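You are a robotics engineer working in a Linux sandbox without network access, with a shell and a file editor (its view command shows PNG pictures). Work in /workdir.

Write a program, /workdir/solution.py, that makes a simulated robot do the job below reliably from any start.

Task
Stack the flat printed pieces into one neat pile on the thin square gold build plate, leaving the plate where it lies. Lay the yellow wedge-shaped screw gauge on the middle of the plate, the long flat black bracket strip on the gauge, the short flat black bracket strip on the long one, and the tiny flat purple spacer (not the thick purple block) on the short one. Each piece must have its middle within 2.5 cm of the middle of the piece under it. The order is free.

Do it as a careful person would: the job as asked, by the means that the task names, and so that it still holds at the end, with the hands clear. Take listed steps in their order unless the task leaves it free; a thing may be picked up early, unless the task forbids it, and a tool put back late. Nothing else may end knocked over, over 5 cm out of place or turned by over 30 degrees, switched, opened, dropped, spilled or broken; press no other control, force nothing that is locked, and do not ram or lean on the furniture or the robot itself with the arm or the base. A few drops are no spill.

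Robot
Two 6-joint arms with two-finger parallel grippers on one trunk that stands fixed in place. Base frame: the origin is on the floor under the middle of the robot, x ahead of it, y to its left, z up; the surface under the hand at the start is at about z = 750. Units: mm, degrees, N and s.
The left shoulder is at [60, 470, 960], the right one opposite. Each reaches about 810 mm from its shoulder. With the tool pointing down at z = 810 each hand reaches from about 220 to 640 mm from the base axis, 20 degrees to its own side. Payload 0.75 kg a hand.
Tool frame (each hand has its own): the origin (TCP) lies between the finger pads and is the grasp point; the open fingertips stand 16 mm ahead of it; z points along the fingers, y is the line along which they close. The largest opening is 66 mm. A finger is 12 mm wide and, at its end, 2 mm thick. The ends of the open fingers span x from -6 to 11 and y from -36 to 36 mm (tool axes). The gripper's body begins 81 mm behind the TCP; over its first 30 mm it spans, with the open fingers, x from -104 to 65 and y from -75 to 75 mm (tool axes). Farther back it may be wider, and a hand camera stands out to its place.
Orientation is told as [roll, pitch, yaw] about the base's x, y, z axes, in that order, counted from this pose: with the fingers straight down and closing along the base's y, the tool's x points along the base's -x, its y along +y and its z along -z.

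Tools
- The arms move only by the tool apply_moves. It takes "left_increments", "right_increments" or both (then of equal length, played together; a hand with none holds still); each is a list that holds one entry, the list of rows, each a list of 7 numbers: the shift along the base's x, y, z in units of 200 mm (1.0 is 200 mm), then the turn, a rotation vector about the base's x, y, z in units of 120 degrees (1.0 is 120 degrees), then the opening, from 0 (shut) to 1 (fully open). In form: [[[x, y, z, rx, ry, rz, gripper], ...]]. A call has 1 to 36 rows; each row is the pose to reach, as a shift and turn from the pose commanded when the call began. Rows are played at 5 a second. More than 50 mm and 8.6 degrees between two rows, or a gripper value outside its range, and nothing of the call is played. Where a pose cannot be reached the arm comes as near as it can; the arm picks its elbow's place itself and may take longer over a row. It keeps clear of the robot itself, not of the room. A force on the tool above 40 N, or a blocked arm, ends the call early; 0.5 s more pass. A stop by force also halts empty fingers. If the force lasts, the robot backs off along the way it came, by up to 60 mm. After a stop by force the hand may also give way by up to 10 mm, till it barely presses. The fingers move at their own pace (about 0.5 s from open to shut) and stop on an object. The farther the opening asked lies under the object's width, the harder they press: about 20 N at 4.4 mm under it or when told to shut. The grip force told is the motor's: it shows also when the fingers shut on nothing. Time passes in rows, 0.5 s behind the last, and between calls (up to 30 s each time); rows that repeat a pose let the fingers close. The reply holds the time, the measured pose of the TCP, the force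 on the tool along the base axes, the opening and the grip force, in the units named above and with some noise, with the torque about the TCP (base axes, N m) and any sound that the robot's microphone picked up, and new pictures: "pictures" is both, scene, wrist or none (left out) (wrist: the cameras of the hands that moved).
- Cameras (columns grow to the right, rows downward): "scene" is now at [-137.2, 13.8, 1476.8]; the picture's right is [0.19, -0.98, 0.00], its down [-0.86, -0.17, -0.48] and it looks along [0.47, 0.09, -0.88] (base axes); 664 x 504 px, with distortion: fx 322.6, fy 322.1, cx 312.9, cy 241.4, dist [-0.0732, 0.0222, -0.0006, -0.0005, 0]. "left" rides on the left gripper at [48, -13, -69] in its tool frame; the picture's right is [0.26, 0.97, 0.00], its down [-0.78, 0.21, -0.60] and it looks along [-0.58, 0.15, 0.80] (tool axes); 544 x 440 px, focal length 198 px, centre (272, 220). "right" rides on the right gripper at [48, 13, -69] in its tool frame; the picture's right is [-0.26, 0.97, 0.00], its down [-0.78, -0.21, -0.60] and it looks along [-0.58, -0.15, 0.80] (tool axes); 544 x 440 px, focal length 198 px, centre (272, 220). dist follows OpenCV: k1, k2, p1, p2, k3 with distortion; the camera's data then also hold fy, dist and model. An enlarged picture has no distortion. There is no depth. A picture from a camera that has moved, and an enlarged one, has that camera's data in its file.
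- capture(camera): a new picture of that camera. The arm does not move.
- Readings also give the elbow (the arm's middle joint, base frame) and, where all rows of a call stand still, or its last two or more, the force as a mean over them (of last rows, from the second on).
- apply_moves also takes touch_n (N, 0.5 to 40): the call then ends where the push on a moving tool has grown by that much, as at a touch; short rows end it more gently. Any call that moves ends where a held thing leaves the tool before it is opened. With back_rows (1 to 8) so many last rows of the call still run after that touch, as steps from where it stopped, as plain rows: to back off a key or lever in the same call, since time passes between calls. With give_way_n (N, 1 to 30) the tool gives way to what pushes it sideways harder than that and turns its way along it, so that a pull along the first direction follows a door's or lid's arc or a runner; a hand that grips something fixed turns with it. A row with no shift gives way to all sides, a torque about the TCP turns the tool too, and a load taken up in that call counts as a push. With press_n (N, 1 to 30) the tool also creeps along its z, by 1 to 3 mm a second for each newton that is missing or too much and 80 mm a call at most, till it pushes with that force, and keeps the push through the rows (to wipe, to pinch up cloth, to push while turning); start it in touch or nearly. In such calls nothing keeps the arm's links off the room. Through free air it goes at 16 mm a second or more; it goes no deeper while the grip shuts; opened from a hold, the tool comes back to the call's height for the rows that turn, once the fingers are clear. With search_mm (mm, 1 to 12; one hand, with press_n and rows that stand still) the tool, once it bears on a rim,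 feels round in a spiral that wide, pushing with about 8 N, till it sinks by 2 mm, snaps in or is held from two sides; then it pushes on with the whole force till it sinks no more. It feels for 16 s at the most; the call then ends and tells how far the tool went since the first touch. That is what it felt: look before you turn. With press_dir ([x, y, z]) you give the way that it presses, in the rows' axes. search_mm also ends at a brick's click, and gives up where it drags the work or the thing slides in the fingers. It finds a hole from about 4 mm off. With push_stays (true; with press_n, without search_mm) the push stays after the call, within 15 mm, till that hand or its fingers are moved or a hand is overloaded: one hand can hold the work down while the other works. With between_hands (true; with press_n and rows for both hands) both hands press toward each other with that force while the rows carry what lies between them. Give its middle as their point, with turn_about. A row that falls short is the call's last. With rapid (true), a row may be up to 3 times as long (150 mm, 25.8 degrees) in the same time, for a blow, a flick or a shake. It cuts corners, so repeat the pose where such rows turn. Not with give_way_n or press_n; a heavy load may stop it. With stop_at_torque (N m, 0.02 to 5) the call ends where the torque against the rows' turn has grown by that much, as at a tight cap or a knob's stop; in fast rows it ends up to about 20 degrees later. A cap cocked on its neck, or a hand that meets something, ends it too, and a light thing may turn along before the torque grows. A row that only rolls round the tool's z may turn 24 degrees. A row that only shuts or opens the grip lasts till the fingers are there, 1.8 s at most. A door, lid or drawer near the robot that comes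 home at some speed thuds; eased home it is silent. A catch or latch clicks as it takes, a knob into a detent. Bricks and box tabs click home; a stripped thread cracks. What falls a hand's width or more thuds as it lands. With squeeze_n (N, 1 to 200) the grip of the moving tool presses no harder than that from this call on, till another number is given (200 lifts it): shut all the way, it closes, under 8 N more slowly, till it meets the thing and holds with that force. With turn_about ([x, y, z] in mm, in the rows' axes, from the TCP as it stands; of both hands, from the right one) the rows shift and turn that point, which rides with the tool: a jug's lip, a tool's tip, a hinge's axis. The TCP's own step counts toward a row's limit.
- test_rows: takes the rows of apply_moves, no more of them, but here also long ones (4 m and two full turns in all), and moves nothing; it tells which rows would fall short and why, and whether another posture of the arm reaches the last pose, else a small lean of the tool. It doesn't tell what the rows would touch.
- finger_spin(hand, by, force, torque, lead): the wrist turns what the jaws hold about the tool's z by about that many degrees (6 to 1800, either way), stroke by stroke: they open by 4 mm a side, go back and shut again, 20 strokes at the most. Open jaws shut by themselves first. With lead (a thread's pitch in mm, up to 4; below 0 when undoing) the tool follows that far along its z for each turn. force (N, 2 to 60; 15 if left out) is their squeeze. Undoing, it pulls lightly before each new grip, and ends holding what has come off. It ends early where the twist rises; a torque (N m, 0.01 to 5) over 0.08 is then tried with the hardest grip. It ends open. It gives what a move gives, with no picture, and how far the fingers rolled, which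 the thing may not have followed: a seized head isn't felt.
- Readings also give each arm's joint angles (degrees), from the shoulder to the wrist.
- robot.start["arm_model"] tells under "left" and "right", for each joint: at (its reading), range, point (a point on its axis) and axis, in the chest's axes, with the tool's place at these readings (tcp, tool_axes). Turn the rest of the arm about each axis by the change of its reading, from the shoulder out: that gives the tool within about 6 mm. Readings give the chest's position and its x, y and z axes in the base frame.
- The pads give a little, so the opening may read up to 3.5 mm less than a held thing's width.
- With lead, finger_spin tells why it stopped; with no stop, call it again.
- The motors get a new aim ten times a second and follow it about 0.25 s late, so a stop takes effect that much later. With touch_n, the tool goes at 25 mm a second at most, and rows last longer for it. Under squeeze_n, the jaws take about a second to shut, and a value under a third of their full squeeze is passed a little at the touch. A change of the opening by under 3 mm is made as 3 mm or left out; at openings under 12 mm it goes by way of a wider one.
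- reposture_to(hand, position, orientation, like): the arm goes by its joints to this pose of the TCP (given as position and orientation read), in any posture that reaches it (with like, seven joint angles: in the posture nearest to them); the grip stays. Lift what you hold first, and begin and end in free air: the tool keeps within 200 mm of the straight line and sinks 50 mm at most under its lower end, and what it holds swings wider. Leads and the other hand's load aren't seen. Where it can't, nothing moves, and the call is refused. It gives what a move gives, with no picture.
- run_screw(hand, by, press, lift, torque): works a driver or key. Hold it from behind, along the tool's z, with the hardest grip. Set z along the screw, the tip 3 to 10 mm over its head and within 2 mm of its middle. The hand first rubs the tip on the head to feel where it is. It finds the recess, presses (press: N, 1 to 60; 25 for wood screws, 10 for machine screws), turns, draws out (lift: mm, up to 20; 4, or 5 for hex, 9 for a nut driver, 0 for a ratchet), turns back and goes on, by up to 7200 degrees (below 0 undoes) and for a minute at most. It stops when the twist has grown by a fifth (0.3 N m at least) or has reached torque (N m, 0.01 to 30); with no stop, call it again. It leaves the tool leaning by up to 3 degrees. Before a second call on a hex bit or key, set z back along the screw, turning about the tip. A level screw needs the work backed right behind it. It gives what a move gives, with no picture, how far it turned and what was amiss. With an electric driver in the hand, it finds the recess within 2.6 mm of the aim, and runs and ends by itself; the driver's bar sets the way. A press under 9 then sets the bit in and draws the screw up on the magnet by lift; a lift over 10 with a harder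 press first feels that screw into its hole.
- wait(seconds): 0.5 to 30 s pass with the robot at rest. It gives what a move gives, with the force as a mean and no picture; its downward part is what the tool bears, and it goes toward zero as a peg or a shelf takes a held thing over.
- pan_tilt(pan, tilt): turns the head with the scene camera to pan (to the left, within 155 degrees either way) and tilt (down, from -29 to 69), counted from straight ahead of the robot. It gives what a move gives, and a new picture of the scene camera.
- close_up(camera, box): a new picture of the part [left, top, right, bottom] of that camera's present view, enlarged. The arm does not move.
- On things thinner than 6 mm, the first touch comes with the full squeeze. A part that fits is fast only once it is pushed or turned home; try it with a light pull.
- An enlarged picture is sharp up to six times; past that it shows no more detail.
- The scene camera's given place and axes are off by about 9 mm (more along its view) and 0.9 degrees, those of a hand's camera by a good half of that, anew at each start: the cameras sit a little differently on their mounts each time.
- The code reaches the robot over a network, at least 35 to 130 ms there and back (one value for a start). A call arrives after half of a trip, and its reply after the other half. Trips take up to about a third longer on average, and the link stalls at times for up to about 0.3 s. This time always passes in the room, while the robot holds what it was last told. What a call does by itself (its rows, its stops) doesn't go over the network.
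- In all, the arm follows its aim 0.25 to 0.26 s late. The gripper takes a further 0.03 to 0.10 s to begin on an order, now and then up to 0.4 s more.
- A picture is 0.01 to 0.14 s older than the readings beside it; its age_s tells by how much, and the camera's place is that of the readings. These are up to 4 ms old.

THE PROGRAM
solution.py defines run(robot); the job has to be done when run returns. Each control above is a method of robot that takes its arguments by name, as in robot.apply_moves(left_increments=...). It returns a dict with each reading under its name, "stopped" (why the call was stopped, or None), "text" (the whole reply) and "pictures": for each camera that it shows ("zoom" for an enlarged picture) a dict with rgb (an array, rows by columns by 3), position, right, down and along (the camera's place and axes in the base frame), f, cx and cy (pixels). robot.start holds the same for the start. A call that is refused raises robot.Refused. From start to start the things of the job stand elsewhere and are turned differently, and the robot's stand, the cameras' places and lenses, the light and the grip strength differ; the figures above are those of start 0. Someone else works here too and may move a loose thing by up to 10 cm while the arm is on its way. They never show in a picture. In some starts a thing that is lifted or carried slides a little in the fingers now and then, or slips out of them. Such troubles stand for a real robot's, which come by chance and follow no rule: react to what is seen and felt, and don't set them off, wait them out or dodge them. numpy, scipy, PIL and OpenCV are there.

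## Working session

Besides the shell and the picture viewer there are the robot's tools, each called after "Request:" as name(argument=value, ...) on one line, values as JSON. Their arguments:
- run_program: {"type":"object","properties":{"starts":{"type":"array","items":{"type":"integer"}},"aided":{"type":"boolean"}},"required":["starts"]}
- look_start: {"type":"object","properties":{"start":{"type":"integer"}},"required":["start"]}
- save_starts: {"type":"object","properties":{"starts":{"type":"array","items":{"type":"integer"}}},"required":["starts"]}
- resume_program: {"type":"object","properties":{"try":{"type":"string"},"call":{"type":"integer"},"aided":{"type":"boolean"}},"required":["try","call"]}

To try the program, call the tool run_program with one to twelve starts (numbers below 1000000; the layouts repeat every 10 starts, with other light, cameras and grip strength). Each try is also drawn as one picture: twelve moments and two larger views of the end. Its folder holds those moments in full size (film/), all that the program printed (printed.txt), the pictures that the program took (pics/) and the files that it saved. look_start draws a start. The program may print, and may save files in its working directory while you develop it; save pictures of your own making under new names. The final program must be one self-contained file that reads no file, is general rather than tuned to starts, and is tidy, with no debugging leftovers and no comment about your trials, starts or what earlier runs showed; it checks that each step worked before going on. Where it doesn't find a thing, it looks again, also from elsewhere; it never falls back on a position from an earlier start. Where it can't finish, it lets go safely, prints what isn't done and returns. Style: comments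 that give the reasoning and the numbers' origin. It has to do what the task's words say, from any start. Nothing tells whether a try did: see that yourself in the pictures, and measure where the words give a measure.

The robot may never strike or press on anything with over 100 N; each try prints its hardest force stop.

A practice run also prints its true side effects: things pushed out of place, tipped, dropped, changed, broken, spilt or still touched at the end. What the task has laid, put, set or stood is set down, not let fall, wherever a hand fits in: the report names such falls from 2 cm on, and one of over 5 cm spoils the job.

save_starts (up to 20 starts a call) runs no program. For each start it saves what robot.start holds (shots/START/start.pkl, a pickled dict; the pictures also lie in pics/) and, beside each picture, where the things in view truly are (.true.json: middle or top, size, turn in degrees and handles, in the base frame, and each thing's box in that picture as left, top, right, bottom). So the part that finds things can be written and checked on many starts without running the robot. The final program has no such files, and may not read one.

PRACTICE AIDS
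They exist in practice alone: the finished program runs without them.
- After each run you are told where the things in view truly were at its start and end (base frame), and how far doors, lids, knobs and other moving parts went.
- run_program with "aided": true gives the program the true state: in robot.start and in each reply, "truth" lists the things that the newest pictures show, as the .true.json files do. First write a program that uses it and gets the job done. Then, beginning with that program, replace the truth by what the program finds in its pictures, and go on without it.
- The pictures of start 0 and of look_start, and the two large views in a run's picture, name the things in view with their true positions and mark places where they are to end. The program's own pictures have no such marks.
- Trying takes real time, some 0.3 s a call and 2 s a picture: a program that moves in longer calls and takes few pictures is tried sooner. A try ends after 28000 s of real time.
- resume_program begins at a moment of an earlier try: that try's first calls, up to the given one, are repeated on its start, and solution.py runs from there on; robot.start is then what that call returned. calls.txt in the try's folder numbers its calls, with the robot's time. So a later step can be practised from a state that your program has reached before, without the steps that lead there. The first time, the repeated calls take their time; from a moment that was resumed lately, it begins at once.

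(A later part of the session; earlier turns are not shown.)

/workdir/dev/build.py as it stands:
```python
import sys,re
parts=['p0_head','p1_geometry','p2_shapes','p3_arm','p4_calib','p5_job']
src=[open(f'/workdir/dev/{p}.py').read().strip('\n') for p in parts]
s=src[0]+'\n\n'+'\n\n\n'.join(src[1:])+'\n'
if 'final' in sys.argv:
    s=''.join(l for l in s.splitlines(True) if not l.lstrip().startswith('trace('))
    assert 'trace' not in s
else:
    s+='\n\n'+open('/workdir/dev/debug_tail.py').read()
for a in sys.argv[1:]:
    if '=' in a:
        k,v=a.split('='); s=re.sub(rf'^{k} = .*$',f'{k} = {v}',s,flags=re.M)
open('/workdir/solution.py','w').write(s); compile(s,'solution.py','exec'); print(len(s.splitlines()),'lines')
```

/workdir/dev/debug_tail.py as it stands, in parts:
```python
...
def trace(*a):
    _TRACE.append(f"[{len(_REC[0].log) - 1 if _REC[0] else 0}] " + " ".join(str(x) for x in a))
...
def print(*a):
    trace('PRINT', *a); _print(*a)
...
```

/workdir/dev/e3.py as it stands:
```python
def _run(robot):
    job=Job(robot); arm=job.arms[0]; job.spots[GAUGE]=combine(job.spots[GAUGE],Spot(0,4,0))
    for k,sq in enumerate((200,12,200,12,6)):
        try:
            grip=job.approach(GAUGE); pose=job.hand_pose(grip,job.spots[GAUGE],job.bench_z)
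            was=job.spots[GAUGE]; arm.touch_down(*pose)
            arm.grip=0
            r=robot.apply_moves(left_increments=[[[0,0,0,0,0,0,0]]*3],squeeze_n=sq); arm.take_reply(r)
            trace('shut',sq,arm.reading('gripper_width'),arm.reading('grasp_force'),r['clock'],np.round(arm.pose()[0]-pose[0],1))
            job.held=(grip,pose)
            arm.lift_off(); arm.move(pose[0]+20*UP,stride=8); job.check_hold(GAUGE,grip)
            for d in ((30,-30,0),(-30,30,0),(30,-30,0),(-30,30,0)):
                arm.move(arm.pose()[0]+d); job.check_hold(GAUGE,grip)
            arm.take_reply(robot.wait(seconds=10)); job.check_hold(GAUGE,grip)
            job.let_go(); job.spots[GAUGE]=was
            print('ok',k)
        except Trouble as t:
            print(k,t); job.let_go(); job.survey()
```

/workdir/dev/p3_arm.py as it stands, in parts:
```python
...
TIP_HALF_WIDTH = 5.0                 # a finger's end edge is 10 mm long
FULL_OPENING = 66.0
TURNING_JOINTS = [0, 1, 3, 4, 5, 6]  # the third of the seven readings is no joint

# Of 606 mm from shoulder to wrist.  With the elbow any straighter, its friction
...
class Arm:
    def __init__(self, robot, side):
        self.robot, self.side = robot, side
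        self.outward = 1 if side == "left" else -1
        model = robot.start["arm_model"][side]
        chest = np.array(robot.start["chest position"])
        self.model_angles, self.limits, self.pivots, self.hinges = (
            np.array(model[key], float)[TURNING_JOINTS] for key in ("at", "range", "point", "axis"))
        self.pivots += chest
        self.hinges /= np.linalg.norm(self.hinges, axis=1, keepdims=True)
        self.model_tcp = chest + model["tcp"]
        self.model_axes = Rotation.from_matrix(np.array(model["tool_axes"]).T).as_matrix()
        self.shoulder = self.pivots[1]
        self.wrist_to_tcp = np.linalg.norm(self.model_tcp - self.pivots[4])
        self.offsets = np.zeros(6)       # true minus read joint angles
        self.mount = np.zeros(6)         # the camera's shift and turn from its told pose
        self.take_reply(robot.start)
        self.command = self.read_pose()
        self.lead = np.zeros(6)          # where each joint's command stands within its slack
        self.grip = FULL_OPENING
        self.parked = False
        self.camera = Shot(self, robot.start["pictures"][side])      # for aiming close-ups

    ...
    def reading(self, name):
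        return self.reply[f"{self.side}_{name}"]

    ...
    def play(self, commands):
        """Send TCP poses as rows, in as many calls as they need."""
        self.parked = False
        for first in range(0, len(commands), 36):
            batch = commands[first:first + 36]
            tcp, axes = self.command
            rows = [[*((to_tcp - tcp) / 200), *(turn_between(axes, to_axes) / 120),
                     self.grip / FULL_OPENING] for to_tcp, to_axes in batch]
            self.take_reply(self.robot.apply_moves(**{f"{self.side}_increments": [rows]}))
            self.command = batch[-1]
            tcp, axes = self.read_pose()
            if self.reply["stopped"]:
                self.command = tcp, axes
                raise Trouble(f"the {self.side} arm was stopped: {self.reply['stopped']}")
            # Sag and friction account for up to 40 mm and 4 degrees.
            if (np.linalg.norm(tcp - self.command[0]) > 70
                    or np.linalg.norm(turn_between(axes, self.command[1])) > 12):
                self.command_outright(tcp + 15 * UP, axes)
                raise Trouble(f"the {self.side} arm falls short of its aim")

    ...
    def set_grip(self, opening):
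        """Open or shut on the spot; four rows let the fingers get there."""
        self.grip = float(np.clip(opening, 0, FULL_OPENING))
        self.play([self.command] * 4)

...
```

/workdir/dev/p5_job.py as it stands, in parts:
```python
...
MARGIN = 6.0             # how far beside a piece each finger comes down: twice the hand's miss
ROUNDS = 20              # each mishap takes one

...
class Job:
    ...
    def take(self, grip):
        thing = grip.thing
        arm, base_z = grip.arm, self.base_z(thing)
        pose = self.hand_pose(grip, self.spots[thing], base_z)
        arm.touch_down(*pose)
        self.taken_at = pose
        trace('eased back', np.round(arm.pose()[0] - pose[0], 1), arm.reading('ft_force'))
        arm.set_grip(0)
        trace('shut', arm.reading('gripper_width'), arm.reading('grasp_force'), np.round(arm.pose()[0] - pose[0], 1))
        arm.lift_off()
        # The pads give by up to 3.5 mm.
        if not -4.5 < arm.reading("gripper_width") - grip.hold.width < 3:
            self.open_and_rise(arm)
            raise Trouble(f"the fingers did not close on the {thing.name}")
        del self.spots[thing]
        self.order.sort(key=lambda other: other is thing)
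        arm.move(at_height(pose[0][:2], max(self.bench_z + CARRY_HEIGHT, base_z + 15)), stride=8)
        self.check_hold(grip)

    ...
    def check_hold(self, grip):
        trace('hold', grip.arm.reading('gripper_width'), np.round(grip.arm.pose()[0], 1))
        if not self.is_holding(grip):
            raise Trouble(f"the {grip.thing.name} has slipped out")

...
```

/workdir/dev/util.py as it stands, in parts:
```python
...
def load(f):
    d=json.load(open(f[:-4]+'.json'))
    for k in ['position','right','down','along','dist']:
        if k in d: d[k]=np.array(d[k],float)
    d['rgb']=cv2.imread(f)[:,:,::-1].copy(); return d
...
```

Request:
resume_program(try="019_start36", call=119, aided=true)

```text
start 36: the program ran to its end; ended at 466 s after 192 calls; force stops 0; side effects: strap on the floor; strap was dropped, not set down; picture: runs/020_start36/film.png
truly, at the start (base frame, mm): screw gauge middle [273.0, 230.0, 751.0], turned -90.0 degrees; gold build plate middle [329.0, -41.0, 751.0], turned 173.0 degrees; long flat bracket middle [347.0, -189.0, 751.0], turned 0.0 degrees; short flat bracket middle [424.0, 204.0, 751.0], turned 0.0 degrees; purple spacer middle [235.0, -204.0, 753.0], turned -90.0 degrees; brass brush middle [547.0, 270.0, 756.0], turned -5.0 degrees; sanding block middle [520.0, 120.0, 765.0], turned -86.0 degrees; failed print middle [692.0, 314.0, 756.0], turned -70.0 degrees; long hex key middle [709.0, 214.0, 751.0], turned -65.0 degrees; sponge middle [520.0, -30.0, 766.0]; kitchen scale tare button middle [511.0, -258.0, 769.0], slid to -0.0 (shut 0.0, open 2.0); lab beaker middle [670.0, 40.0, 797.0], turned -90.0 degrees; kitchen scale middle [595.0, -200.0, 759.0], turned -88.0 degrees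; second left parts cabinet drawer middle [861.0, 305.0, 925.0], slid to 0.0 (shut 0.0, open 125.0); top left parts cabinet drawer middle [861.0, 305.0, 998.0], slid to 0.0 (shut 0.0, open 125.0); third left parts cabinet drawer middle [861.0, 305.0, 852.0], slid to 0.0 (shut 0.0, open 125.0)
truly, at the end (base frame, mm): screw gauge middle [333.0, -48.0, 753.0], turned -87.0 degrees; gold build plate middle [329.0, -41.0, 751.0], turned 174.0 degrees; long flat bracket middle [326.0, -45.0, 755.0], turned 102.0 degrees; short flat bracket middle [826.0, -301.0, 1.0], turned -61.0 degrees; purple spacer middle [235.0, -204.0, 753.0], turned -90.0 degrees; pliers middle [487.0, -422.0, 758.0], turned -86.0 degrees; press handle middle [621.0, -420.0, 954.0], slid to -0.0 (shut 0.0, open 58.0); kitchen scale tare button middle [511.0, -258.0, 769.0], slid to -0.0 (shut 0.0, open 2.0); iron's lead middle [669.0, -376.0, 972.0]; insert press switch middle [671.0, -461.0, 792.0], turned to -12.0 degrees (shut -12.0, open 12.0); large brass insert middle [550.0, -560.0, 772.0], slid to 0.0 (shut 0.0, open 6.0); kitchen scale middle [595.0, -200.0, 759.0], turned -88.0 degrees; printed block middle [550.0, -560.0, 760.0], turned -90.0 degrees; filament end middle [499.0, -595.0, 752.0], turned -82.0 degrees; failed print middle [640.0, -562.0, 756.0], turned -115.0 degrees; large brass insert middle [550.0, -640.0, 772.0], slid to 0.0 (shut 0.0, open 6.0)
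truly, parts that move: kitchen scale tare button slides from 0 (shut) to 2 (open) mm: -0 at the start, -0 to -0 on the way, -0 at the end; second left parts cabinet drawer slides from 0 (shut) to 125 (open) mm: 0 at the start, 0 to 0 on the way, 0 at the end; top left parts cabinet drawer slides from 0 (shut) to 125 (open) mm: 0 at the start, 0 to 0 on the way, 0 at the end; third left parts cabinet drawer slides from 0 (shut) to 125 (open) mm: 0 at the start, 0 to 0 on the way, 0 at the end; press handle slides from 0 (shut) to 58 (open) mm: -0 at the start, -0 to -0 on the way, -0 at the end; insert press switch turns from -12 (shut) to 12 (open) degrees: -12 at the start, -12 to -12 on the way, -12 at the end; large brass insert slides from 0 (shut) to 6 (open) mm: 0 at the start, 0 to 0 on the way, 0 at the end
Taking a new look: the long flat bracket had to be nudged.
Taking a new look: the left arm was stopped: stopped in row 5 (left hand): the held thing left the tool; the commanded pose is now the measured one.
Taking a new look: the short flat bracket is not to be seen.
Taking a new look: the short flat bracket is not to be seen.
Not done. Still to be laid: short flat bracket, purple spacer
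```

```bash
cd /workdir; python3 dev/ev.py 020_start36 0 9999 b | cut -c1-200 | grep -v "anywhere.*None" | head -60; grep -n "STOPPED" runs/020_start36/trace.txt
```

```text
9 grip long right [67. 4. 90.] [0. 54. 0. 27.8 27.8] [349. -47. -62.]
      T gauge [333, -48, 753] -87 0 [751, 754] | plate [330, -41, 751] 174 0 [750, 751] | long [351, -16, 752] 103 0 [751, 754] | short [424, 204, 751] 0 0 [750, 752] | spacer [235, -204, 753] -90 0 [
33 PRINT the long had to be nudged.
44 again long 12 [338.5 -26. -63.1] 749.7 -> [351.5 -17.5 -80.4] 0.42
44 grip long right [0. 0. 180.] [16. 0. 0. 99.6 102.1] None
      T plate [329, -41, 751] 174 0 [750, 751] | long [350, -16, 753] 103 0 [751, 754]
61 shut 14.8 25.1 [-1.3 0.7 -1.5]
      T long [326, -45, 756] 102 0 [755, 758]
84 eased [1. 3.7 0.7] 14.8
      T long [326, -45, 755] 102 0 [754, 757]
88 again long 15 [327.4 -49. -77.9] 752.7 -> [328.9 -45.9 -78.5] 0.38
88 grip short left [0. 0. 0.] [13. 0. 3. -0.4 -78.5] None
      T short [424, 204, 751] 0 0 [750, 753]
105 shut 11.8 25 [-1. 1.2 0.2]
      T short [842, -305, 16] -93 102 [3, 30]
111 PRINT the left arm was stopped: stopped in row 5 left hand: the held thing left the tool; the commanded pose i
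      T short [826, -301, 1] -61 180 [0, 2]
153 PRINT the short is not to be seen.
192 PRINT the short is not to be seen.
192 PRINT Not done. Still to be laid: short , spacer
175:[111] STOPPED stopped in row 5 (left hand): the held thing left the tool; the commanded pose is now the measured one
```

View /workdir/runs/020_start36/film.png

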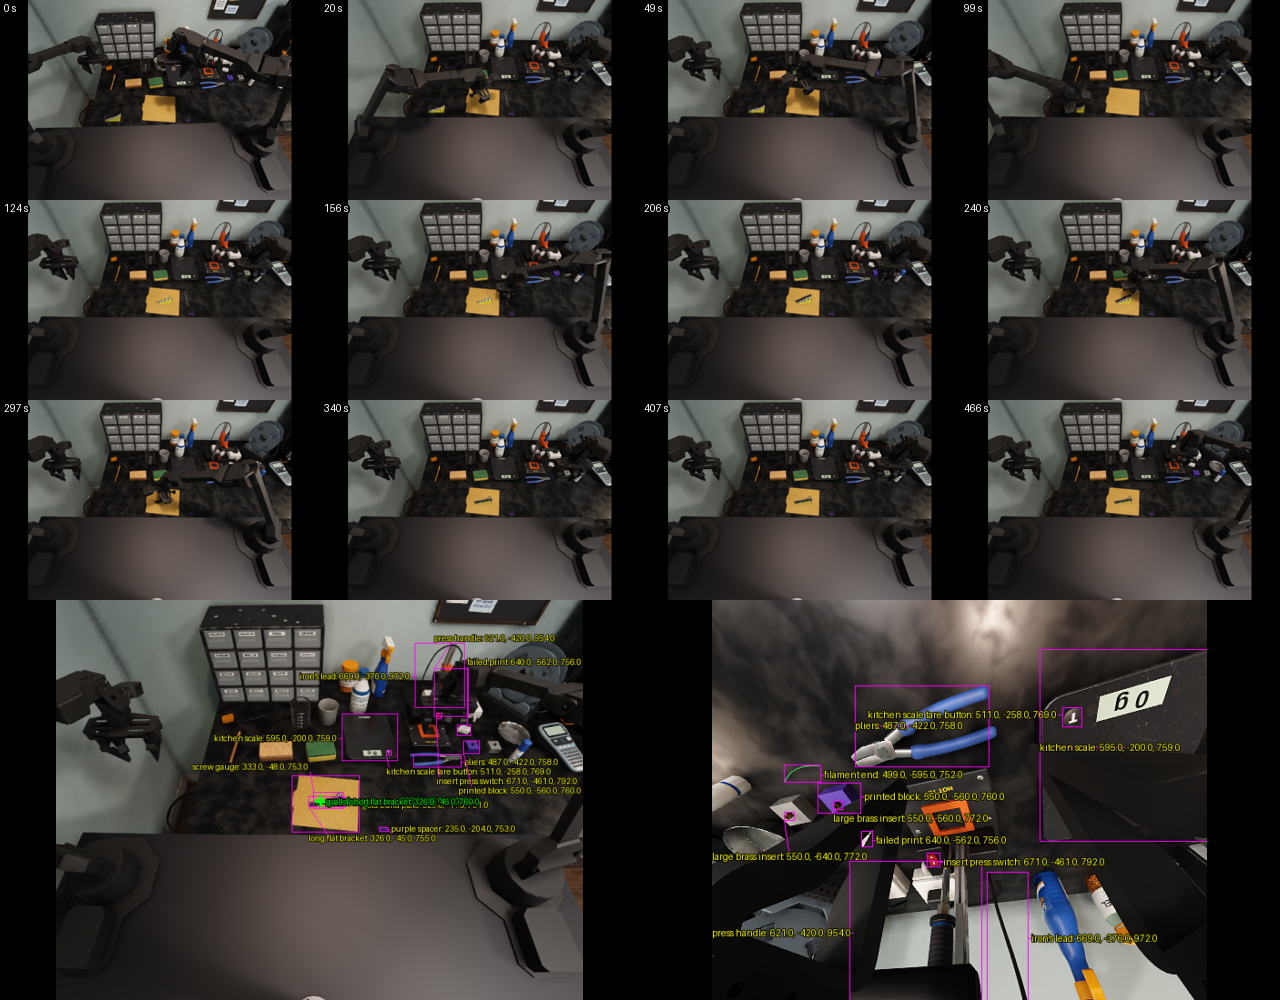

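```bash
cd /workdir; grep -l squeeze dev/*.py; cat > dev/slips.py <<'E'
import pickle,glob,sys,numpy as np,re
names=['screw gauge','long flat bracket','short flat bracket','purple spacer']
def truth(r):
    t=r.get('truth') or []
    return {x['name']:x for x in (t.get('things',t) if isinstance(t,dict) else t) if x['name'] in names}
for d in sorted(glob.glob('/workdir/runs/0*')):
    if d.split('/')[-1][:3]<(sys.argv[1] if len(sys.argv)>1 else '000'): continue
    try: tr=open(d+'/trace.txt').read()
    except: continue
    if 'held thing left' not in tr: continue
    log=pickle.load(open(d+'/log.pkl','rb'))
    for i,(n,k,r) in enumerate(log):
        if r.get('stopped') and 'held thing' in r['stopped']:
            side='left' if 'left hand' in r['stopped'] else 'right'
            p0=np.array([x[2] for x in log[:i] if side+'_position' in x[2]][-1][side+'_position'])
            w0=[x[2] for x in log[:i] if side+'_position' in x[2]][-1][side+'_gripper_width']
            before={}
            for x in log[:i]: before.update(truth(x[2]))
            if not before: print(d[-12:],i,'no truth'); continue
            name=min(before,key=lambda m:abs(before[m]['centre'][2]-(p0[2]-16))+0.2*np.linalg.norm(np.array(before[m]['centre'][:2])-p0[:2]))
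            aft=None
            for x in log[i:i+14]:
                if name in truth(x[2]): aft=truth(x[2])[name]
            print(d.split('/')[-1],i,name[:8],'w',w0,'->',r[side+'_gripper_width'],'row',re.findall(r'row (\d+)',r['stopped']),'from',p0.round(),'hand',np.round(r[side+'_position']),'piece',aft and (aft['centre'],aft.get('tilt')), 'was',before[name]['centre'],before[name].get('tilt'),before[name].get('foot_top_z'))
E
python3 dev/slips.py; awk -F'[][]' '$2>=103 && $2<=111' runs/020_start36/trace.txt | cut -c1-200; python3 - <<'E'
import pickle
log=pickle.load(open('/workdir/runs/020_start36/log.pkl','rb'))
print(log[111][2]['text'][:1500]); print(log[110][2]['clock'],log[111][2]['clock'])
E
```

```text
dev/e3.py
004_start0 55 screw ga w 28.8 -> 0.0 row ['5'] from [263. 213. 767.] hand [259. 214. 798.] piece ([351.0, 224.0, 751.0], 0) was [272.0, 208.0, 752.0] 0 [750.0, 753.0]
006_start3 133 screw ga w 28.8 -> 0.0 row ['5'] from [268. 202. 767.] hand [266. 203. 799.] piece ([278.0, 209.0, 751.0], 0) was [280.0, 204.0, 751.0] 0 [750.0, 753.0]
009_start0 96 long fla w 15.0 -> 0.0 row ['3'] from [314. -51. 792.] hand [322. -15. 791.] piece ([321.0, -18.0, 755.0], 0) was [312.0, -53.0, 777.0] 2 [775.0, 779.0]
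010_start7 112 long fla w 14.8 -> 0.0 row ['10'] from [ 342. -286.  793.] hand [318. -72. 783.] piece ([320.0, -118.0, 752.0], 0) was [338.0, -287.0, 778.0] 1 [777.0, 780.0]
010_start7 182 short fl w 11.8 -> 0.0 row ['5'] from [311. 126. 766.] hand [308. 129. 791.] piece ([308.0, 134.0, 751.0], 0) was [312.0, 130.0, 752.0] 0 [750.0, 753.0]
010_start8 59 screw ga w 25.5 -> 0.0 row ['3'] from [310. 151. 767.] hand [306. 155. 779.] piece ([323.0, 147.0, 751.0], 0) was [327.0, 148.0, 752.0] 2 [750.0, 755.0]
010_start8 105 screw ga w 25.8 -> 0.0 row ['3'] from [362. 129. 767.] hand [357. 133. 781.] piece ([360.0, 127.0, 751.0], 0) was [377.0, 124.0, 752.0] 1 [750.0, 755.0]
010_start8 133 screw ga w 25.5 -> 0.0 row ['1'] from [348. 132. 767.] hand [349. 130. 770.] piece ([358.0, 123.0, 751.0], 0) was [362.0, 125.0, 752.0] 0 [750.0, 753.0]
010_start8 164 screw ga w 23.6 -> 0.0 row ['17'] from [341. 134. 787.] hand [487.  -3. 794.] piece ([492.0, -7.0, 753.0], 0) was [351.0, 119.0, 772.0] 1 [770.0, 775.0]
011_start8 17 screw ga w 24.7 -> 0.0 row ['1'] from [307. 153. 768.] hand [308. 153. 773.] piece ([320.0, 146.0, 751.0], 0) was [322.0, 147.0, 754.0] 9 [748.0, 761.0]
011_start8 62 screw ga w 22.8 -> 0.0 row ['2'] from [358. 130. 766.] hand [359. 131. 778.] piece ([371.0, 109.0, 751.0], 0) was [372.0, 110.0, 752.0] 1 [750.0, 754.0]
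011_start8 89 screw ga w 25.5 -> 0.0 row ['3'] from [357. 116. 766.] hand [356. 116. 780.] piece ([361.0, 110.0, 751.0], 0) was [372.0, 108.0, 752.0] 1 [750.0, 754.0]
015_start27 169 short fl w 12.0 -> 0.0 row ['4'] from [309. 126. 791.] hand [335.  50. 794.] piece ([320.0, 90.0, 752.0], 0) was [308.0, 130.0, 777.0] 0 [776.0, 779.0]
016_start31 144 long fla w 14.7 -> 0.0 row ['10'] from [ 419. -174.  792.] hand [ 355. -110.  796.] piece ([354.0, -131.0, 752.0], 0) was [401.0, -172.0, 775.0] 1 [773.0, 777.0]
016_start31 216 short fl w 11.9 -> 0.0 row ['4'] from [288. -83. 799.] hand [320. -75. 795.] piece ([317.0, -75.0, 758.0], 0) was [287.0, -84.0, 783.0] 0 [781.0, 784.0]
016_start36 220 short fl w 11.8 -> 0.0 row ['10'] from [418. 210. 793.] hand [353.  70. 791.] piece ([371.0, 89.0, 751.0], 0) was [421.0, 205.0, 778.0] 1 [776.0, 779.0]
016_start36 604 short fl w 0.3 -> 0.0 row ['3'] from [340. -33. 786.] hand [341. -31. 786.] piece ([339.0, -38.0, 763.0], 90) was [341.0, -39.0, 763.0] 86 [756.0, 769.0]
017_start36 61 screw ga w 24.4 -> 0.0 row ['5'] from [262. 248. 794.] hand [273. 140. 790.] piece ([279.0, 176.0, 751.0], 0) was [275.0, 230.0, 779.0] 0 [778.0, 781.0]
017_start36 128 long fla w 14.8 -> 0.0 row ['9'] from [ 349. -188.  794.] hand [ 323. -118.  794.] piece ([327.0, -136.0, 752.0], 0) was [346.0, -190.0, 779.0] 0 [778.0, 781.0]
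017_start36 339 short fl w 11.8 -> 0.0 row ['13'] from [420. 209. 796.] hand [341.  33. 792.] piece ([363.0, 59.0, 752.0], 0) was [424.0, 203.0, 781.0] 1 [779.0, 782.0]
018_start31 118 long fla w 15.0 -> 0.0 row ['5'] from [ 426. -172.  794.] hand [ 396. -141.  794.] piece ([387.0, -159.0, 752.0], 3) was [402.0, -171.0, 778.0] 0 [777.0, 779.0]
019_start36 264 short fl w 12.0 -> 0.0 row ['5'] from [428. 209. 795.] hand [388. 146. 794.] piece ([402.0, 175.0, 751.0], 0) was [424.0, 203.0, 780.0] 0 [779.0, 781.0]
019_start36 299 long fla w 14.8 -> 0.0 row ['4'] from [310. -13. 788.] hand [302.   3. 790.] piece ([309.0, -10.0, 755.0], 0) was [307.0, -16.0, 773.0] 1 [771.0, 775.0]
019_start37 239 short fl w 12.0 -> 0.0 row ['6'] from [309. 127. 790.] hand [347.  18. 791.] piece ([334.0, 58.0, 752.0], 0) was [310.0, 130.0, 776.0] 0 [774.0, 777.0]
020_start36 111 short fl w 12.0 -> 0.0 row ['5'] from [428. 210. 794.] hand [396. 145. 795.] piece ([826.0, -301.0, 1.0], 180) was [425.0, 204.0, 779.0] 0 [778.0, 781.0]
[103] touch left [-1.2  0.3  0.3] 0.1 [4.3, -2.8, 9.5] [-0.3 -0.2 -0. ]
[104] eased back [-1.2  0.4  0.2] [4.4, -2.2, 7.8]
[105]    TRUTH short flat bracket [424.0, 204.0, 751.0] 0.0 0 [750.0, 753.0]
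[105] shut 11.8 25.0 [-1.   1.2  0.2]
[106] liftoff 0.02
[107]    TRUTH short flat bracket [424.0, 203.0, 751.0] 0.0 0 [750.0, 753.0]
[107] liftoff 0.02
[108]    TRUTH short flat bracket [424.0, 204.0, 752.0] 0.0 0 [750.0, 753.0]
[108] liftoff 0.31
[109]    TRUTH short flat bracket [423.0, 204.0, 752.0] 0.0 0 [751.0, 754.0]
[109] liftoff 0.89
[110]    TRUTH short flat bracket [425.0, 204.0, 779.0] 0.0 0 [778.0, 781.0]
[110]    J l 4 want [-0.13 -2.93 -0.93  0.16  3.85 -0.35] got [-0.14 -3.1  -0.71  0.05  3.66 -0.19] trail [ 0.17  2.41  0.82 -0.12 -0.31  0.2 ]
[110] hold 12.0 [430.4 203.  777.1]
[111] STOPPED stopped in row 5 (left hand): the held thing left the tool; the commanded pose is now the measured one
[111]    TRUTH short flat bracket [842.0, -305.0, 16.0] -93.0 102 [3.0, 30.0]
[111] PRINT Taking a new look: the left arm was stopped: stopped in row 5 (left hand): the held thing left the tool; the commanded pose is now the measured one.
clock: 331.1
left_position: [396.2, 144.6, 794.6]
left_orientation: [-1.0, -0.7, -21.2]
left_ft_force: [2.5, -3.7, -0.1]
left_wrist_torque: [0.13, 0.1, 0.03]
left_gripper_width: 0.0
left_grasp_force: 19.8
left_joint angles: [43.7, 35.2, 0.0, 90.8, 0.9, 53.0, 22.0]
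left_elbow: [220.1, 317.0, 1170.9]
right_position: [298.7, -400.6, 998.4]
right_orientation: [0.0, 0.5, -0.1]
right_ft_force: [-2.3, 1.1, -0.8]
right_wrist_torque: [0.1, -0.37, -0.01]
right_gripper_width: 65.8
right_grasp_force: 0.1
right_joint angles: [16.1, -19.3, 0.0, 121.8, 0.1, 78.0, 16.2]
right_elbow: [18.8, -482.0, 1262.6]
left joints allow a turn about the tool's z of: [190.0, -150.0]
chest position: [0.0, -0.0, 959.9]
chest axes: [[1.0, 0.0, 0.0], [0.0, 1.0, 0.0], [0.0, 0.0, 1.0]]
head pan, tilt: [-0.1, 56.0]
heard: thud, thud, thud
stopped in row 5 (left hand): the held thing left the tool; the commanded pose is now the measured one
329.2 331.1
```

```bash
cd /workdir/dev; grep -n squeeze e3.py | head -3; python3 - <<'E'
def edit(p,pairs):
    s=open(p).read()
    for a,b in pairs:
        assert s.count(a)==1,(s.count(a),a); s=s.replace(a,b)
    open(p,'w').write(s)
edit('/workdir/dev/p3_arm.py',[
('''FULL_OPENING = 66.0
''','''FULL_OPENING = 66.0
FULL_SQUEEZE = 200                   # N; stands for no limit
'''),
('''        self.grip = FULL_OPENING
        self.parked''','''        self.grip, self.squeeze = FULL_OPENING, FULL_SQUEEZE
        self.parked'''),
('''self.robot.apply_moves(**{f"{self.side}_increments": [rows]})''','''self.robot.apply_moves(**{f"{self.side}_increments": [rows]}, squeeze_n=self.squeeze)'''),
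('''        self.grip = float(np.clip(opening, 0, FULL_OPENING))
''','''        self.grip, self.squeeze = float(np.clip(opening, 0, FULL_OPENING)), FULL_SQUEEZE
'''),
])
edit('/workdir/dev/p5_job.py',[
('''ROUNDS = 20 ''','''CARRY_SQUEEZE = 6        # N; ample for a few grams, and too little to shoot a slipping piece away
ROUNDS = 20 '''),
('''        del self.spots[thing]
''','''        arm.squeeze = CARRY_SQUEEZE
        del self.spots[thing]
'''),
('''        trace('hold', grip.arm.reading('gripper_width'),''','''        trace('note hold', grip.arm.reading('gripper_width'), grip.arm.reading('grasp_force'),'''),
])
E
python3 build.py
```

```text
8:            r=robot.apply_moves(left_increments=[[[0,0,0,0,0,0,0]]*3],squeeze_n=sq); arm.take_reply(r)
1614 lines
```

Request:
run_program(starts=[36,31,48], aided=true)

```text
start 36: the program ran to its end; ended at 300 s after 229 calls; force stops 0; side effects: none; picture: runs/021_start36/film.png
truly, at the start (base frame, mm): screw gauge middle [273.0, 230.0, 751.0], turned -90.0 degrees; gold build plate middle [329.0, -41.0, 751.0], turned 173.0 degrees; long flat bracket middle [347.0, -189.0, 751.0], turned 0.0 degrees; short flat bracket middle [424.0, 204.0, 751.0], turned 0.0 degrees; purple spacer middle [235.0, -204.0, 753.0], turned -90.0 degrees; brass brush middle [547.0, 270.0, 756.0], turned -5.0 degrees; sanding block middle [520.0, 120.0, 765.0], turned -86.0 degrees; failed print middle [692.0, 314.0, 756.0], turned -70.0 degrees; long hex key middle [709.0, 214.0, 751.0], turned -65.0 degrees; sponge middle [520.0, -30.0, 766.0]; kitchen scale tare button middle [511.0, -258.0, 769.0], slid to -0.0 (shut 0.0, open 2.0); lab beaker middle [670.0, 40.0, 797.0], turned -90.0 degrees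; kitchen scale middle [595.0, -200.0, 759.0], turned -88.0 degrees; second left parts cabinet drawer middle [861.0, 305.0, 925.0], slid to 0.0 (shut 0.0, open 125.0); top left parts cabinet drawer middle [861.0, 305.0, 998.0], slid to 0.0 (shut 0.0, open 125.0); third left parts cabinet drawer middle [861.0, 305.0, 852.0], slid to 0.0 (shut 0.0, open 125.0)
truly, at the end (base frame, mm): screw gauge middle [339.0, -47.0, 753.0], turned -97.0 degrees; gold build plate middle [330.0, -41.0, 751.0], turned 173.0 degrees; long flat bracket middle [333.0, -41.0, 755.0], turned 91.0 degrees; short flat bracket middle [332.0, -40.0, 758.0], turned -89.0 degrees; purple spacer middle [333.0, -43.0, 763.0], turned -89.0 degrees; pliers middle [487.0, -422.0, 758.0], turned -86.0 degrees; press handle middle [621.0, -420.0, 954.0], slid to -0.0 (shut 0.0, open 58.0); kitchen scale tare button middle [511.0, -258.0, 769.0], slid to -0.0 (shut 0.0, open 2.0); iron's lead middle [669.0, -376.0, 972.0]; brass brush middle [547.0, 270.0, 756.0], turned -5.0 degrees; printed block middle [550.0, -560.0, 760.0], turned -90.0 degrees; glue stick middle [495.0, -690.0, 798.0], turned -90.0 degrees; printed block middle [550.0, -640.0, 760.0], turned -90.0 degrees; sanding block middle [520.0, 120.0, 765.0], turned -86.0 degrees; kitchen scale middle [595.0, -200.0, 759.0], turned -88.0 degrees; insert press switch middle [671.0, -461.0, 792.0], turned to -12.0 degrees (shut -12.0, open 12.0)
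truly, parts that move: kitchen scale tare button slides from 0 (shut) to 2 (open) mm: -0 at the start, -0 to -0 on the way, -0 at the end; second left parts cabinet drawer slides from 0 (shut) to 125 (open) mm: 0 at the start, 0 to 0 on the way, 0 at the end; top left parts cabinet drawer slides from 0 (shut) to 125 (open) mm: 0 at the start, 0 to 0 on the way, 0 at the end; third left parts cabinet drawer slides from 0 (shut) to 125 (open) mm: 0 at the start, 0 to 0 on the way, 0 at the end; press handle slides from 0 (shut) to 58 (open) mm: -0 at the start, -0 to -0 on the way, -0 at the end; insert press switch turns from -12 (shut) to 12 (open) degrees: -12 at the start, -12 to -12 on the way, -12 at the end
The pile is complete.

start 31: the program ran to its end; ended at 327 s after 232 calls; force stops 0; side effects: none; picture: runs/021_start31/film.png
truly, at the start (base frame, mm): screw gauge middle [362.0, 145.0, 751.0], turned -90.0 degrees; gold build plate middle [321.0, -62.0, 751.0], turned 88.0 degrees; long flat bracket middle [402.0, -170.0, 751.0], turned 0.0 degrees; short flat bracket middle [420.0, 136.0, 751.0], turned 0.0 degrees; purple spacer middle [357.0, -315.0, 753.0], turned -158.0 degrees; sponge middle [520.0, -80.0, 766.0]; sanding block middle [520.0, 70.0, 765.0], turned -86.0 degrees; kitchen scale tare button middle [511.0, -308.0, 769.0], slid to -0.0 (shut 0.0, open 2.0); brass brush middle [547.0, 220.0, 756.0], turned -5.0 degrees; kitchen scale middle [595.0, -250.0, 759.0], turned -88.0 degrees; lab beaker middle [670.0, -10.0, 797.0], turned -90.0 degrees; short hex key middle [663.0, 118.0, 751.0], turned -102.0 degrees; printed cup middle [690.0, -110.0, 785.0], turned -90.0 degrees; pliers middle [487.0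, -471.0, 758.0], turned -86.0 degrees; lid middle [750.0, -230.0, 913.0], turned -90.0 degrees; press handle middle [621.0, -470.0, 954.0], slid to -0.0 (shut 0.0, open 58.0)
truly, at the end (base frame, mm): screw gauge middle [326.0, -63.0, 753.0], turned -92.0 degrees; gold build plate middle [321.0, -62.0, 751.0], turned 88.0 degrees; long flat bracket middle [317.0, -65.0, 755.0], turned 97.0 degrees; short flat bracket middle [317.0, -63.0, 758.0], turned -83.0 degrees; purple spacer middle [318.0, -61.0, 763.0], turned -84.0 degrees; pliers middle [487.0, -471.0, 758.0], turned -86.0 degrees; kitchen scale tare button middle [511.0, -308.0, 769.0], slid to -0.0 (shut 0.0, open 2.0); press handle middle [621.0, -470.0, 954.0], slid to -0.0 (shut 0.0, open 58.0); iron's lead middle [669.0, -426.0, 972.0]; brass brush middle [547.0, 220.0, 756.0], turned -5.0 degrees; printed block middle [550.0, -610.0, 760.0], turned -90.0 degrees; kitchen scale middle [595.0, -250.0, 759.0], turned -88.0 degrees; glue stick middle [495.0, -740.0, 798.0], turned -90.0 degrees; insert press switch middle [672.0, -511.0, 792.0], turned to -12.0 degrees (shut -12.0, open 12.0); printed block middle [550.0, -690.0, 760.0], turned -90.0 degrees
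truly, parts that move: kitchen scale tare button slides from 0 (shut) to 2 (open) mm: -0 at the start, -0 to -0 on the way, -0 at the end; press handle slides from 0 (shut) to 58 (open) mm: -0 at the start, -0 to -0 on the way, -0 at the end; insert press switch turns from -12 (shut) to 12 (open) degrees: -12 at the start, -12 to -12 on the way, -12 at the end
The pile is complete.

start 48: the program ran to its end; ended at 322 s after 233 calls; force stops 0; side effects: none; picture: runs/021_start48/film.png
truly, at the start (base frame, mm): screw gauge middle [323.0, 152.0, 751.0], turned -90.0 degrees; gold build plate middle [462.0, -28.0, 751.0], turned -87.0 degrees; long flat bracket middle [500.0, -154.0, 751.0], turned 0.0 degrees; short flat bracket middle [538.0, 224.0, 751.0], turned 0.0 degrees; purple spacer middle [347.0, -344.0, 753.0], turned 152.0 degrees; sanding block middle [620.0, 120.0, 765.0], turned -86.0 degrees; sponge middle [620.0, -30.0, 766.0]; brass brush middle [647.0, 270.0, 756.0], turned -5.0 degrees; kitchen scale tare button middle [611.0, -258.0, 769.0], slid to -0.0 (shut 0.0, open 2.0); short hex key middle [763.0, 168.0, 751.0], turned -102.0 degrees; lab beaker middle [770.0, 40.0, 797.0], turned -90.0 degrees
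truly, at the end (base frame, mm): screw gauge middle [464.0, -36.0, 753.0], turned 153.0 degrees; gold build plate middle [463.0, -29.0, 751.0], turned -87.0 degrees; long flat bracket middle [467.0, -31.0, 755.0], turned -18.0 degrees; short flat bracket middle [466.0, -32.0, 758.0], turned -19.0 degrees; purple spacer middle [464.0, -32.0, 763.0], turned 160.0 degrees; pliers middle [587.0, -422.0, 758.0], turned -86.0 degrees; kitchen scale tare button middle [611.0, -258.0, 769.0], slid to -0.0 (shut 0.0, open 2.0); press handle middle [721.0, -420.0, 954.0], slid to -0.0 (shut 0.0, open 58.0)
truly, parts that move: kitchen scale tare button slides from 0 (shut) to 2 (open) mm: -0 at the start, -0 to -0 on the way, -0 at the end; press handle slides from 0 (shut) to 58 (open) mm: -0 at the start, -0 to -0 on the way, -0 at the end; top grey drawer unit drawer slides from 0 (shut) to 455 (open) mm: 0 at the start, 0 to 0 on the way, 0 at the end; insert press switch turns from -12 (shut) to 12 (open) degrees: -12 at the start, -12 to -12 on the way, -12 at the end
The pile is complete.
```

```bash
cd /workdir; for s in 36 31 48; do echo == $s; python3 dev/ev.py 021_start$s 0 9999 b | cut -c1-150 | grep -v "anywhere\|grip"; tail -1 runs/021_start$s/trace.txt; done
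```

```text
== 36
      T gauge [273, 230, 751] -90 0 [750, 753] | plate [329, -41, 751] 173 0 [750, 751] | long [347, -189, 751] 0 0 [750, 752] | short [424, 204, 751]
      T gauge [274, 229, 752] -92 0 [750, 753]
58 shut 24.4 24.8 [0.7 -1.4 0.3]
      T gauge [274, 231, 780] -92 0 [778, 782]
61 note hold 24.9 7 [265. 245.8 777.2]
      T gauge [302, -53, 770] -98 3 [766, 774]
62 note hold 24.9 6.1 [292. -36. 766.9]
      T gauge [338, -48, 761] -97 2 [758, 764]
74 eased [1.3 -2. 7.5] 24.9
      T gauge [338, -48, 753] -97 0 [751, 754] | long [347, -188, 751] 0 0 [750, 753]
98 shut 14.8 25.3 [-0.9 0.1 -1.4]
      T long [346, -189, 780] 0 0 [779, 781]
101 note hold 15.4 6.7 [346.8 -190.3 776.3]
      T long [296, -36, 780] 91 0 [778, 782]
102 note hold 15.4 6.7 [298.5 -37.8 775.9]
      T long [332, -41, 756] 91 1 [754, 758] | gauge [339, -47, 753] -97 0 [751, 754]
122 eased [1.8 3.7 -1.1] 15.4
      T long [332, -41, 755] 91 0 [754, 757]
126 again long 15 [332.5 -46.4 91.1] 752.9 -> [335. -41.3 90.9] 0.42
      T short [424, 204, 751] 0 0 [750, 753]
145 shut 11.8 24.8 [-0.9 0.6 -0.1]
      T short [424, 205, 779] 0 0 [778, 780]
149 note hold 12.6 6.4 [428.8 203.9 776.5]
      T short [301, -50, 777] -88 1 [776, 778]
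150 note hold 12.6 6.9 [303.2 -50.1 774.2]
      T short [332, -40, 759] -89 0 [757, 760] | plate [330, -41, 751] 173 0 [750, 751] | long [333, -41, 755] 91 0 [754, 757]
167 eased [-0.8 -0. 0.5] 12.6
      T short [332, -40, 758] -89 0 [757, 759] | spacer [233, -204, 754] -89 0 [750, 757]
193 shut 9 24.4 [-2.3 2.6 -0.7]
      T spacer [236, -206, 783] -90 1 [779, 787]
197 note hold 9.5 6.4 [237.7 -202. 777.7]
      T spacer [298, -38, 772] -88 2 [768, 776]
198 note hold 9.5 6.4 [299.8 -35.1 768.2]
      T spacer [332, -43, 763] -89 0 [759, 766] | long [333, -41, 755] 91 0 [754, 756] | short [332, -40, 758] -89 0 [756, 759]
214 eased [-0. 0.4 1.9] 9.5
      T long [333, -41, 755] 91 0 [754, 757] | short [332, -40, 758] -89 0 [757, 759] | spacer [333, -43, 763] -89 0 [759, 766]
229 PRINT The pile is complete.
[229] real time 567 clock 299.6
== 31
      T gauge [362, 145, 751] -90 0 [750, 753] | plate [321, -62, 751] 88 0 [750, 751] | long [402, -170, 751] 0 0 [750, 752] | short [420, 136, 751] 
57 shut 24.2 32.6 [0.1 -1.6 -0.9]
      T gauge [363, 146, 780] -90 0 [778, 781]
61 note hold 24.6 8.5 [350.1 159.2 775.8]
      T gauge [293, -74, 777] -92 3 [774, 781]
62 note hold 24.4 8.2 [279.7 -60. 774.2]
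      T gauge [325, -63, 754] -92 0 [752, 755]
80 eased [0.2 -0.3 0.2] 24.4
      T gauge [325, -63, 753] -92 0 [751, 754] | long [402, -169, 751] 0 0 [750, 753]
104 shut 14.7 33.1 [1.2 0.2 -1. ]
      T long [401, -170, 780] 0 1 [778, 781]
108 note hold 15.4 8.7 [418.7 -172. 775.3]
      T long [282, -60, 781] 97 1 [779, 783]
109 note hold 15.4 8.6 [281.5 -45.7 776.5]
      T long [317, -65, 756] 97 0 [755, 758] | gauge [326, -63, 753] -92 0 [751, 754]
127 eased [-1.1 -1.4 -0.2] 15.4
      T long [317, -65, 755] 97 0 [754, 757]
131 again long 15 [318.7 -64.2 96.8] 752.2 -> [317.9 -67.4 96.7] 0.46
      T short [419, 136, 751] 0 0 [750, 753]
152 shut 11.9 33.1 [-1.6 1.2 -1.2]
      T short [421, 135, 780] 0 0 [778, 781]
157 note hold 12.3 8.4 [416.2 133.4 775.7]
      T short [286, -79, 781] -83 0 [780, 783]
158 note hold 12.3 9.4 [286.1 -74.1 777.6]
      T short [316, -63, 759] -83 0 [757, 760] | long [317, -65, 755] 97 0 [754, 756]
170 eased [-0.7 2.7 0.4] 12.3
      T long [317, -65, 755] 97 0 [754, 757] | short [317, -63, 758] -83 0 [757, 759] | spacer [357, -314, 754] -157 1 [750, 757]
193 shut 8.8 32.7 [-0.9 0.7 -0.2]
      T spacer [356, -316, 781] -158 1 [778, 785]
198 note hold 9.5 8.6 [357.2 -317.5 775.5]
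      T spacer [283, -59, 779] -83 1 [775, 783]
199 note hold 9.7 6.2 [284.1 -60.9 772.8]
      T spacer [318, -61, 763] -84 1 [759, 767] | long [317, -65, 755] 97 0 [754, 756] | short [317, -63, 758] -83 0 [756, 759]
217 eased [1.6 2.3 0.4] 9.7
      T long [317, -65, 755] 97 0 [754, 757] | short [317, -63, 758] -83 0 [757, 759] | spacer [318, -61, 763] -84 0 [759, 766]
221 again spacer 15 [317.8 -65.6 96.6] 756.2 -> [318.9 -61.8 95.7] 0.98
232 PRINT The pile is complete.
[232] real time 591 clock 326.1
== 48
      T gauge [323, 152, 751] -90 0 [750, 753] | plate [462, -28, 751] -87 0 [750, 751] | long [500, -154, 751] 0 0 [750, 752] | short [538, 224, 751]
      T gauge [327, 152, 753] -91 3 [750, 755]
57 shut 31.4 29.5 [2.4 0.9 0.6]
      T gauge [324, 151, 778] -91 3 [775, 781]
62 note hold 32 8.2 [314.9 138.3 775.7]
      T gauge [476, -3, 775] 153 2 [772, 779]
63 note hold 32 8 [474.9 1.6 773.7]
64 again plate 8 [466.1 -35.3 -178.1] 747.9 -> [472. -35.3 -177.5] 0.84
      T gauge [463, -36, 757] 153 2 [754, 760] | plate [462, -29, 751] -87 0 [750, 751]
82 eased [1.8 -1.9 3.8] 32
      T gauge [463, -36, 753] 153 0 [751, 754] | long [500, -155, 752] 1 0 [750, 753]
108 shut 15 29.8 [0.3 -1.1 -0.7]
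      T long [498, -156, 773] 0 1 [771, 775]
111 note hold 15.4 7.8 [474.6 -162.6 769.6]
      T long [463, -65, 781] -17 0 [779, 782]
112 note hold 15.4 8.3 [442.5 -64.2 776.6]
      T long [466, -30, 757] -18 0 [755, 758] | gauge [464, -36, 753] 153 0 [751, 754] | plate [463, -29, 751] -87 0 [750, 751]
129 eased [-0. 0. -0.2] 15.4
      T long [466, -30, 755] -18 0 [754, 757] | short [539, 226, 751] -1 1 [750, 753]
151 shut 11.8 30 [0.4 1.7 1.2]
      T short [537, 223, 776] -1 1 [775, 778]
156 note hold 12.5 7.7 [534.5 214.8 776.2]
      T short [484, -3, 777] -19 1 [776, 778]
157 note hold 12.5 7.9 [479.2 -9. 776.6]
      T short [466, -32, 759] -19 0 [758, 761] | long [466, -31, 755] -18 0 [754, 756]
176 eased [-0.3 -1.3 2.7] 12.5
      T long [466, -31, 755] -18 0 [754, 757] | short [466, -32, 758] -19 0 [757, 759] | spacer [345, -348, 753] 152 1 [750, 757]
198 shut 9 29.6 [-1.4 -2.8 1.4]
      T spacer [345, -345, 778] 152 1 [774, 781]
201 note hold 9.6 8.2 [341.7 -349.5 774.8]
      T spacer [465, -71, 776] 160 1 [773, 780]
202 note hold 9.6 8.1 [466.2 -78.3 770.9]
      T spacer [464, -32, 762] 160 0 [759, 766] | long [467, -31, 755] -18 0 [754, 756] | short [466, -32, 758] -19 0 [756, 759]
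218 eased [-0.5 -0.2 -0.1] 9.6
      T long [467, -31, 755] -18 0 [754, 757] | short [466, -32, 758] -19 0 [757, 759] | spacer [464, -32, 763] 160 0 [759, 766]
233 PRINT The pile is complete.
[233] real time 590 clock 320.9
```

```bash
cd /workdir; awk -F'[][]' '$2>=62 && $2<=76' runs/021_start36/trace.txt | cut -c1-200; grep -h "eased \[" runs/01[4-9]*/trace.txt runs/02*/trace.txt | sed 's/.*eased \[//; s/\].*//' | python3 -c "
import sys,numpy as np
a=np.array([list(map(float,l.split())) for l in sys.stdin]); print(len(a)); print(np.percentile(np.hypot(a[:,0],a[:,1]),[50,75,90,95,99])); print(np.percentile(a[:,2],[5,50,75,90,95,99]))"
```

```text
[62]    TRUTH screw gauge [302.0, -53.0, 770.0] -98.0 3 [766.0, 774.0]
[62]    J l 12 want [ 17.61  40.9  -77.53  -0.1   37.18  12.02] got [ 17.69  41.18 -76.03  -0.12  36.33  12.02] trail [-0.06  0.09  1.66 -0.02 -0.92 -0.13]
[62] note hold 24.9 6.1 [292.  -36.  766.9]
[63]    best (array([ 329.9,  -43.2, -103.4]), np.float64(0.75))
[63] again gold build plate 8 [331.8 -45.1 -97. ] 748.9 -> [ 329.9  -43.2 -103.4]
[64]    TRUTH screw gauge [337.0, -46.0, 770.0] -97.0 3 [766.0, 774.0]
[64]    J l 2 want [-3.46  1.56 -3.12  0.01  0.63 -3.37] got [-3.5   2.43 -4.78  0.05  2.03 -3.34] trail [ 0.15  0.96 -0.    0.01  0.49  0.14]
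[65]    TRUTH screw gauge [336.0, -44.0, 760.0] -97.0 3 [756.0, 764.0]
[65]    J l 1 want [ 0.04 -0.61  1.72 -0.04 -1.73 -0.03] got [-0.04  0.03  1.97 -0.02 -2.14 -0.01] trail [-0.01  2.81 -0.19  0.04  0.38  0.16]
[65] down [-0.4  2.1  6.5] [14.9, -25.7, -5.2]
[66]    TRUTH screw gauge [337.0, -45.0, 760.0] -98.0 2 [757.0, 764.0]
[66]    J l 1 want [ 0.07  0.11 -0.13 -0.02 -0.46 -0.02] got [ 0.03 -0.15  0.22  0.01 -0.5  -0.3 ] trail [-0.14  2.32  0.4   0.07  0.34 -0.12]
[66] down [-0.   0.9  6.9] [4.6, -5.4, -3.8]
[67]    TRUTH screw gauge [338.0, -47.0, 760.0] -97.0 2 [758.0, 763.0]
[67]    J l 1 want [ 0.05  0.51 -0.32 -0.03 -0.22  0.28] got [ 0.01 -0.06  0.11 -0.05 -0.78  0.3 ] trail [-0.18  0.74  0.83  0.05 -0.22 -0.34]
[67] down [ 1.2 -1.4  7. ] [-4.5, 9.9, 2.4]
[68] ready [ 1.2 -1.6  7. ] [-4.9, 9.3, 3.0]
[69]    TRUTH screw gauge [338.0, -48.0, 760.0] -97.0 2 [758.0, 763.0]
[69] touch left [ 1.3 -1.9  6.8] 0.2 [-2.9, 7.8, 2.9] [-0.7 -0.3  0. ]
[70]    TRUTH screw gauge [339.0, -49.0, 760.0] -97.0 1 [758.0, 763.0]
[70] touch left [ 1.8 -3.1  6.7] 0.07 [5.7, -8.3, 1.9] [-1.  -0.5  0. ]
[71] touch left [ 1.8 -3.2  6.4] 0.3 [2.7, -4.2, 3.1] [-1.  -0.5  0. ]
[72]    TRUTH screw gauge [339.0, -49.0, 760.0] -97.0 1 [757.0, 763.0]
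[72] touch left [ 1.9 -3.4  6.2] 0.2 [0.9, -0.2, 3.3] [-1.1 -0.5  0. ]
[73]    TRUTH screw gauge [338.0, -49.0, 760.0] -97.0 1 [757.0, 762.0]
[74]    TRUTH screw gauge [338.0, -48.0, 761.0] -97.0 2 [758.0, 764.0]
[74] liftoff 1.28
[74] eased [ 1.3 -2.   7.5] 24.9
[75]    TRUTH screw gauge [338.0, -48.0, 753.0] -97.0 0 [751.0, 754.0]
[75] opened [328.  -31.8 758.1]
[76]    J l 4 want [-0.   -1.36 -0.31 -0.    1.67  0.  ] got [ 0.04 -1.08  0.01 -0.08  1.61  0.03] trail [-0.11  2.99  0.72  0.01 -0.33 -0.29]
94
[1.72336635 2.34892122 3.07286616 3.84321438 4.5793431 ]
[-1.2    0.2    0.7    1.7    2.505  4.059]
```

```bash
cd /workdir; cat > dev/touch.py <<'E'
import glob,re,sys,numpy as np
rows=[]
for d in sorted(glob.glob('/workdir/runs/0*')):
    if d.split('/')[-1][:3]<sys.argv[1]: continue
    try: L=open(d+'/trace.txt').read().splitlines()
    except: continue
    seq=None
    for l in L:
        m=re.match(r'\[(\d+)\] (ready|touch \w+) \[([^\]]*)\] (\S+ )?\[([^\]]*)\]',l)
        if m:
            p=list(map(float,m[3].split())); f=list(map(float,m[5].split(',')))
            if m[2]=='ready': seq=dict(run=d[-11:],call=m[1],r=(p,f),t=[])
            else: seq['t'].append((p,float(m[4]),f))
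        elif seq and re.match(r'\[\d+\] (shut|eased \[)',l):
            seq['kind']='take' if 'shut' in l else 'put'; seq['end']=list(map(float,re.search(r'\[([^\]]*)\]',l[l.index(' '):])[1].split())); rows.append(seq); seq=None
print(len(rows))
for s in rows:
    behind,fr=0,max(s['r'][1][2],4)
    for p,sunk,f in s['t']:
        if sunk>0.4: behind,fr=0,min(f[2],fr+.5)
        else: behind+=1.2-sunk
    s['why']='behind' if f[2]<=fr+3 else 'force'; s['z']=p[2]; s['f']=f[2]-fr
for why in ('behind','force'):
    z=np.array([s['z'] for s in rows if s['why']==why]); print(why,len(z),np.percentile(z,[0,5,25,50,75,95,100]))
for s in rows:
    if s['z']>1.8: print(s['run'],s['call'],s['kind'],s['why'],'ready',s['r'][0][2],s['r'][1][2],[(p[2],f[2]) for p,_,f in s['t']],'end',s['end'])
E
python3 dev/touch.py 014
```

```text
258
behind 6 [-0.8   -0.725 -0.475  0.35   1.475  5.05   6.2  ]
force 252 [-4.1 -1.7 -1.2 -0.6  0.   1.4  2.3]
015_start27 236 take force ready 3.2 5.7 [(1.9, 5.8), (1.9, 9.0)] end [0.4, -2.0, 1.7]
016_start36 376 take force ready 2.4 4.4 [(2.4, 5.0), (2.3, 7.0), (2.3, 7.7)] end [-0.4, 1.9, 2.4]
016_start38 173 take force ready 4.9 4.0 [(3.0, 3.5), (2.7, 5.9), (2.2, 5.7), (1.9, 7.1)] end [-0.0, 0.6, 1.9]
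018_start38 360 take force ready 3.8 2.9 [(3.1, 5.4), (2.0, 7.9), (1.9, 12.0)] end [-0.2, 0.4, 1.9]
021_start36 68 put behind ready 7.0 3.0 [(6.8, 2.9), (6.7, 1.9), (6.4, 3.1), (6.2, 3.3)] end [1.3, -2.0, 7.5]
```

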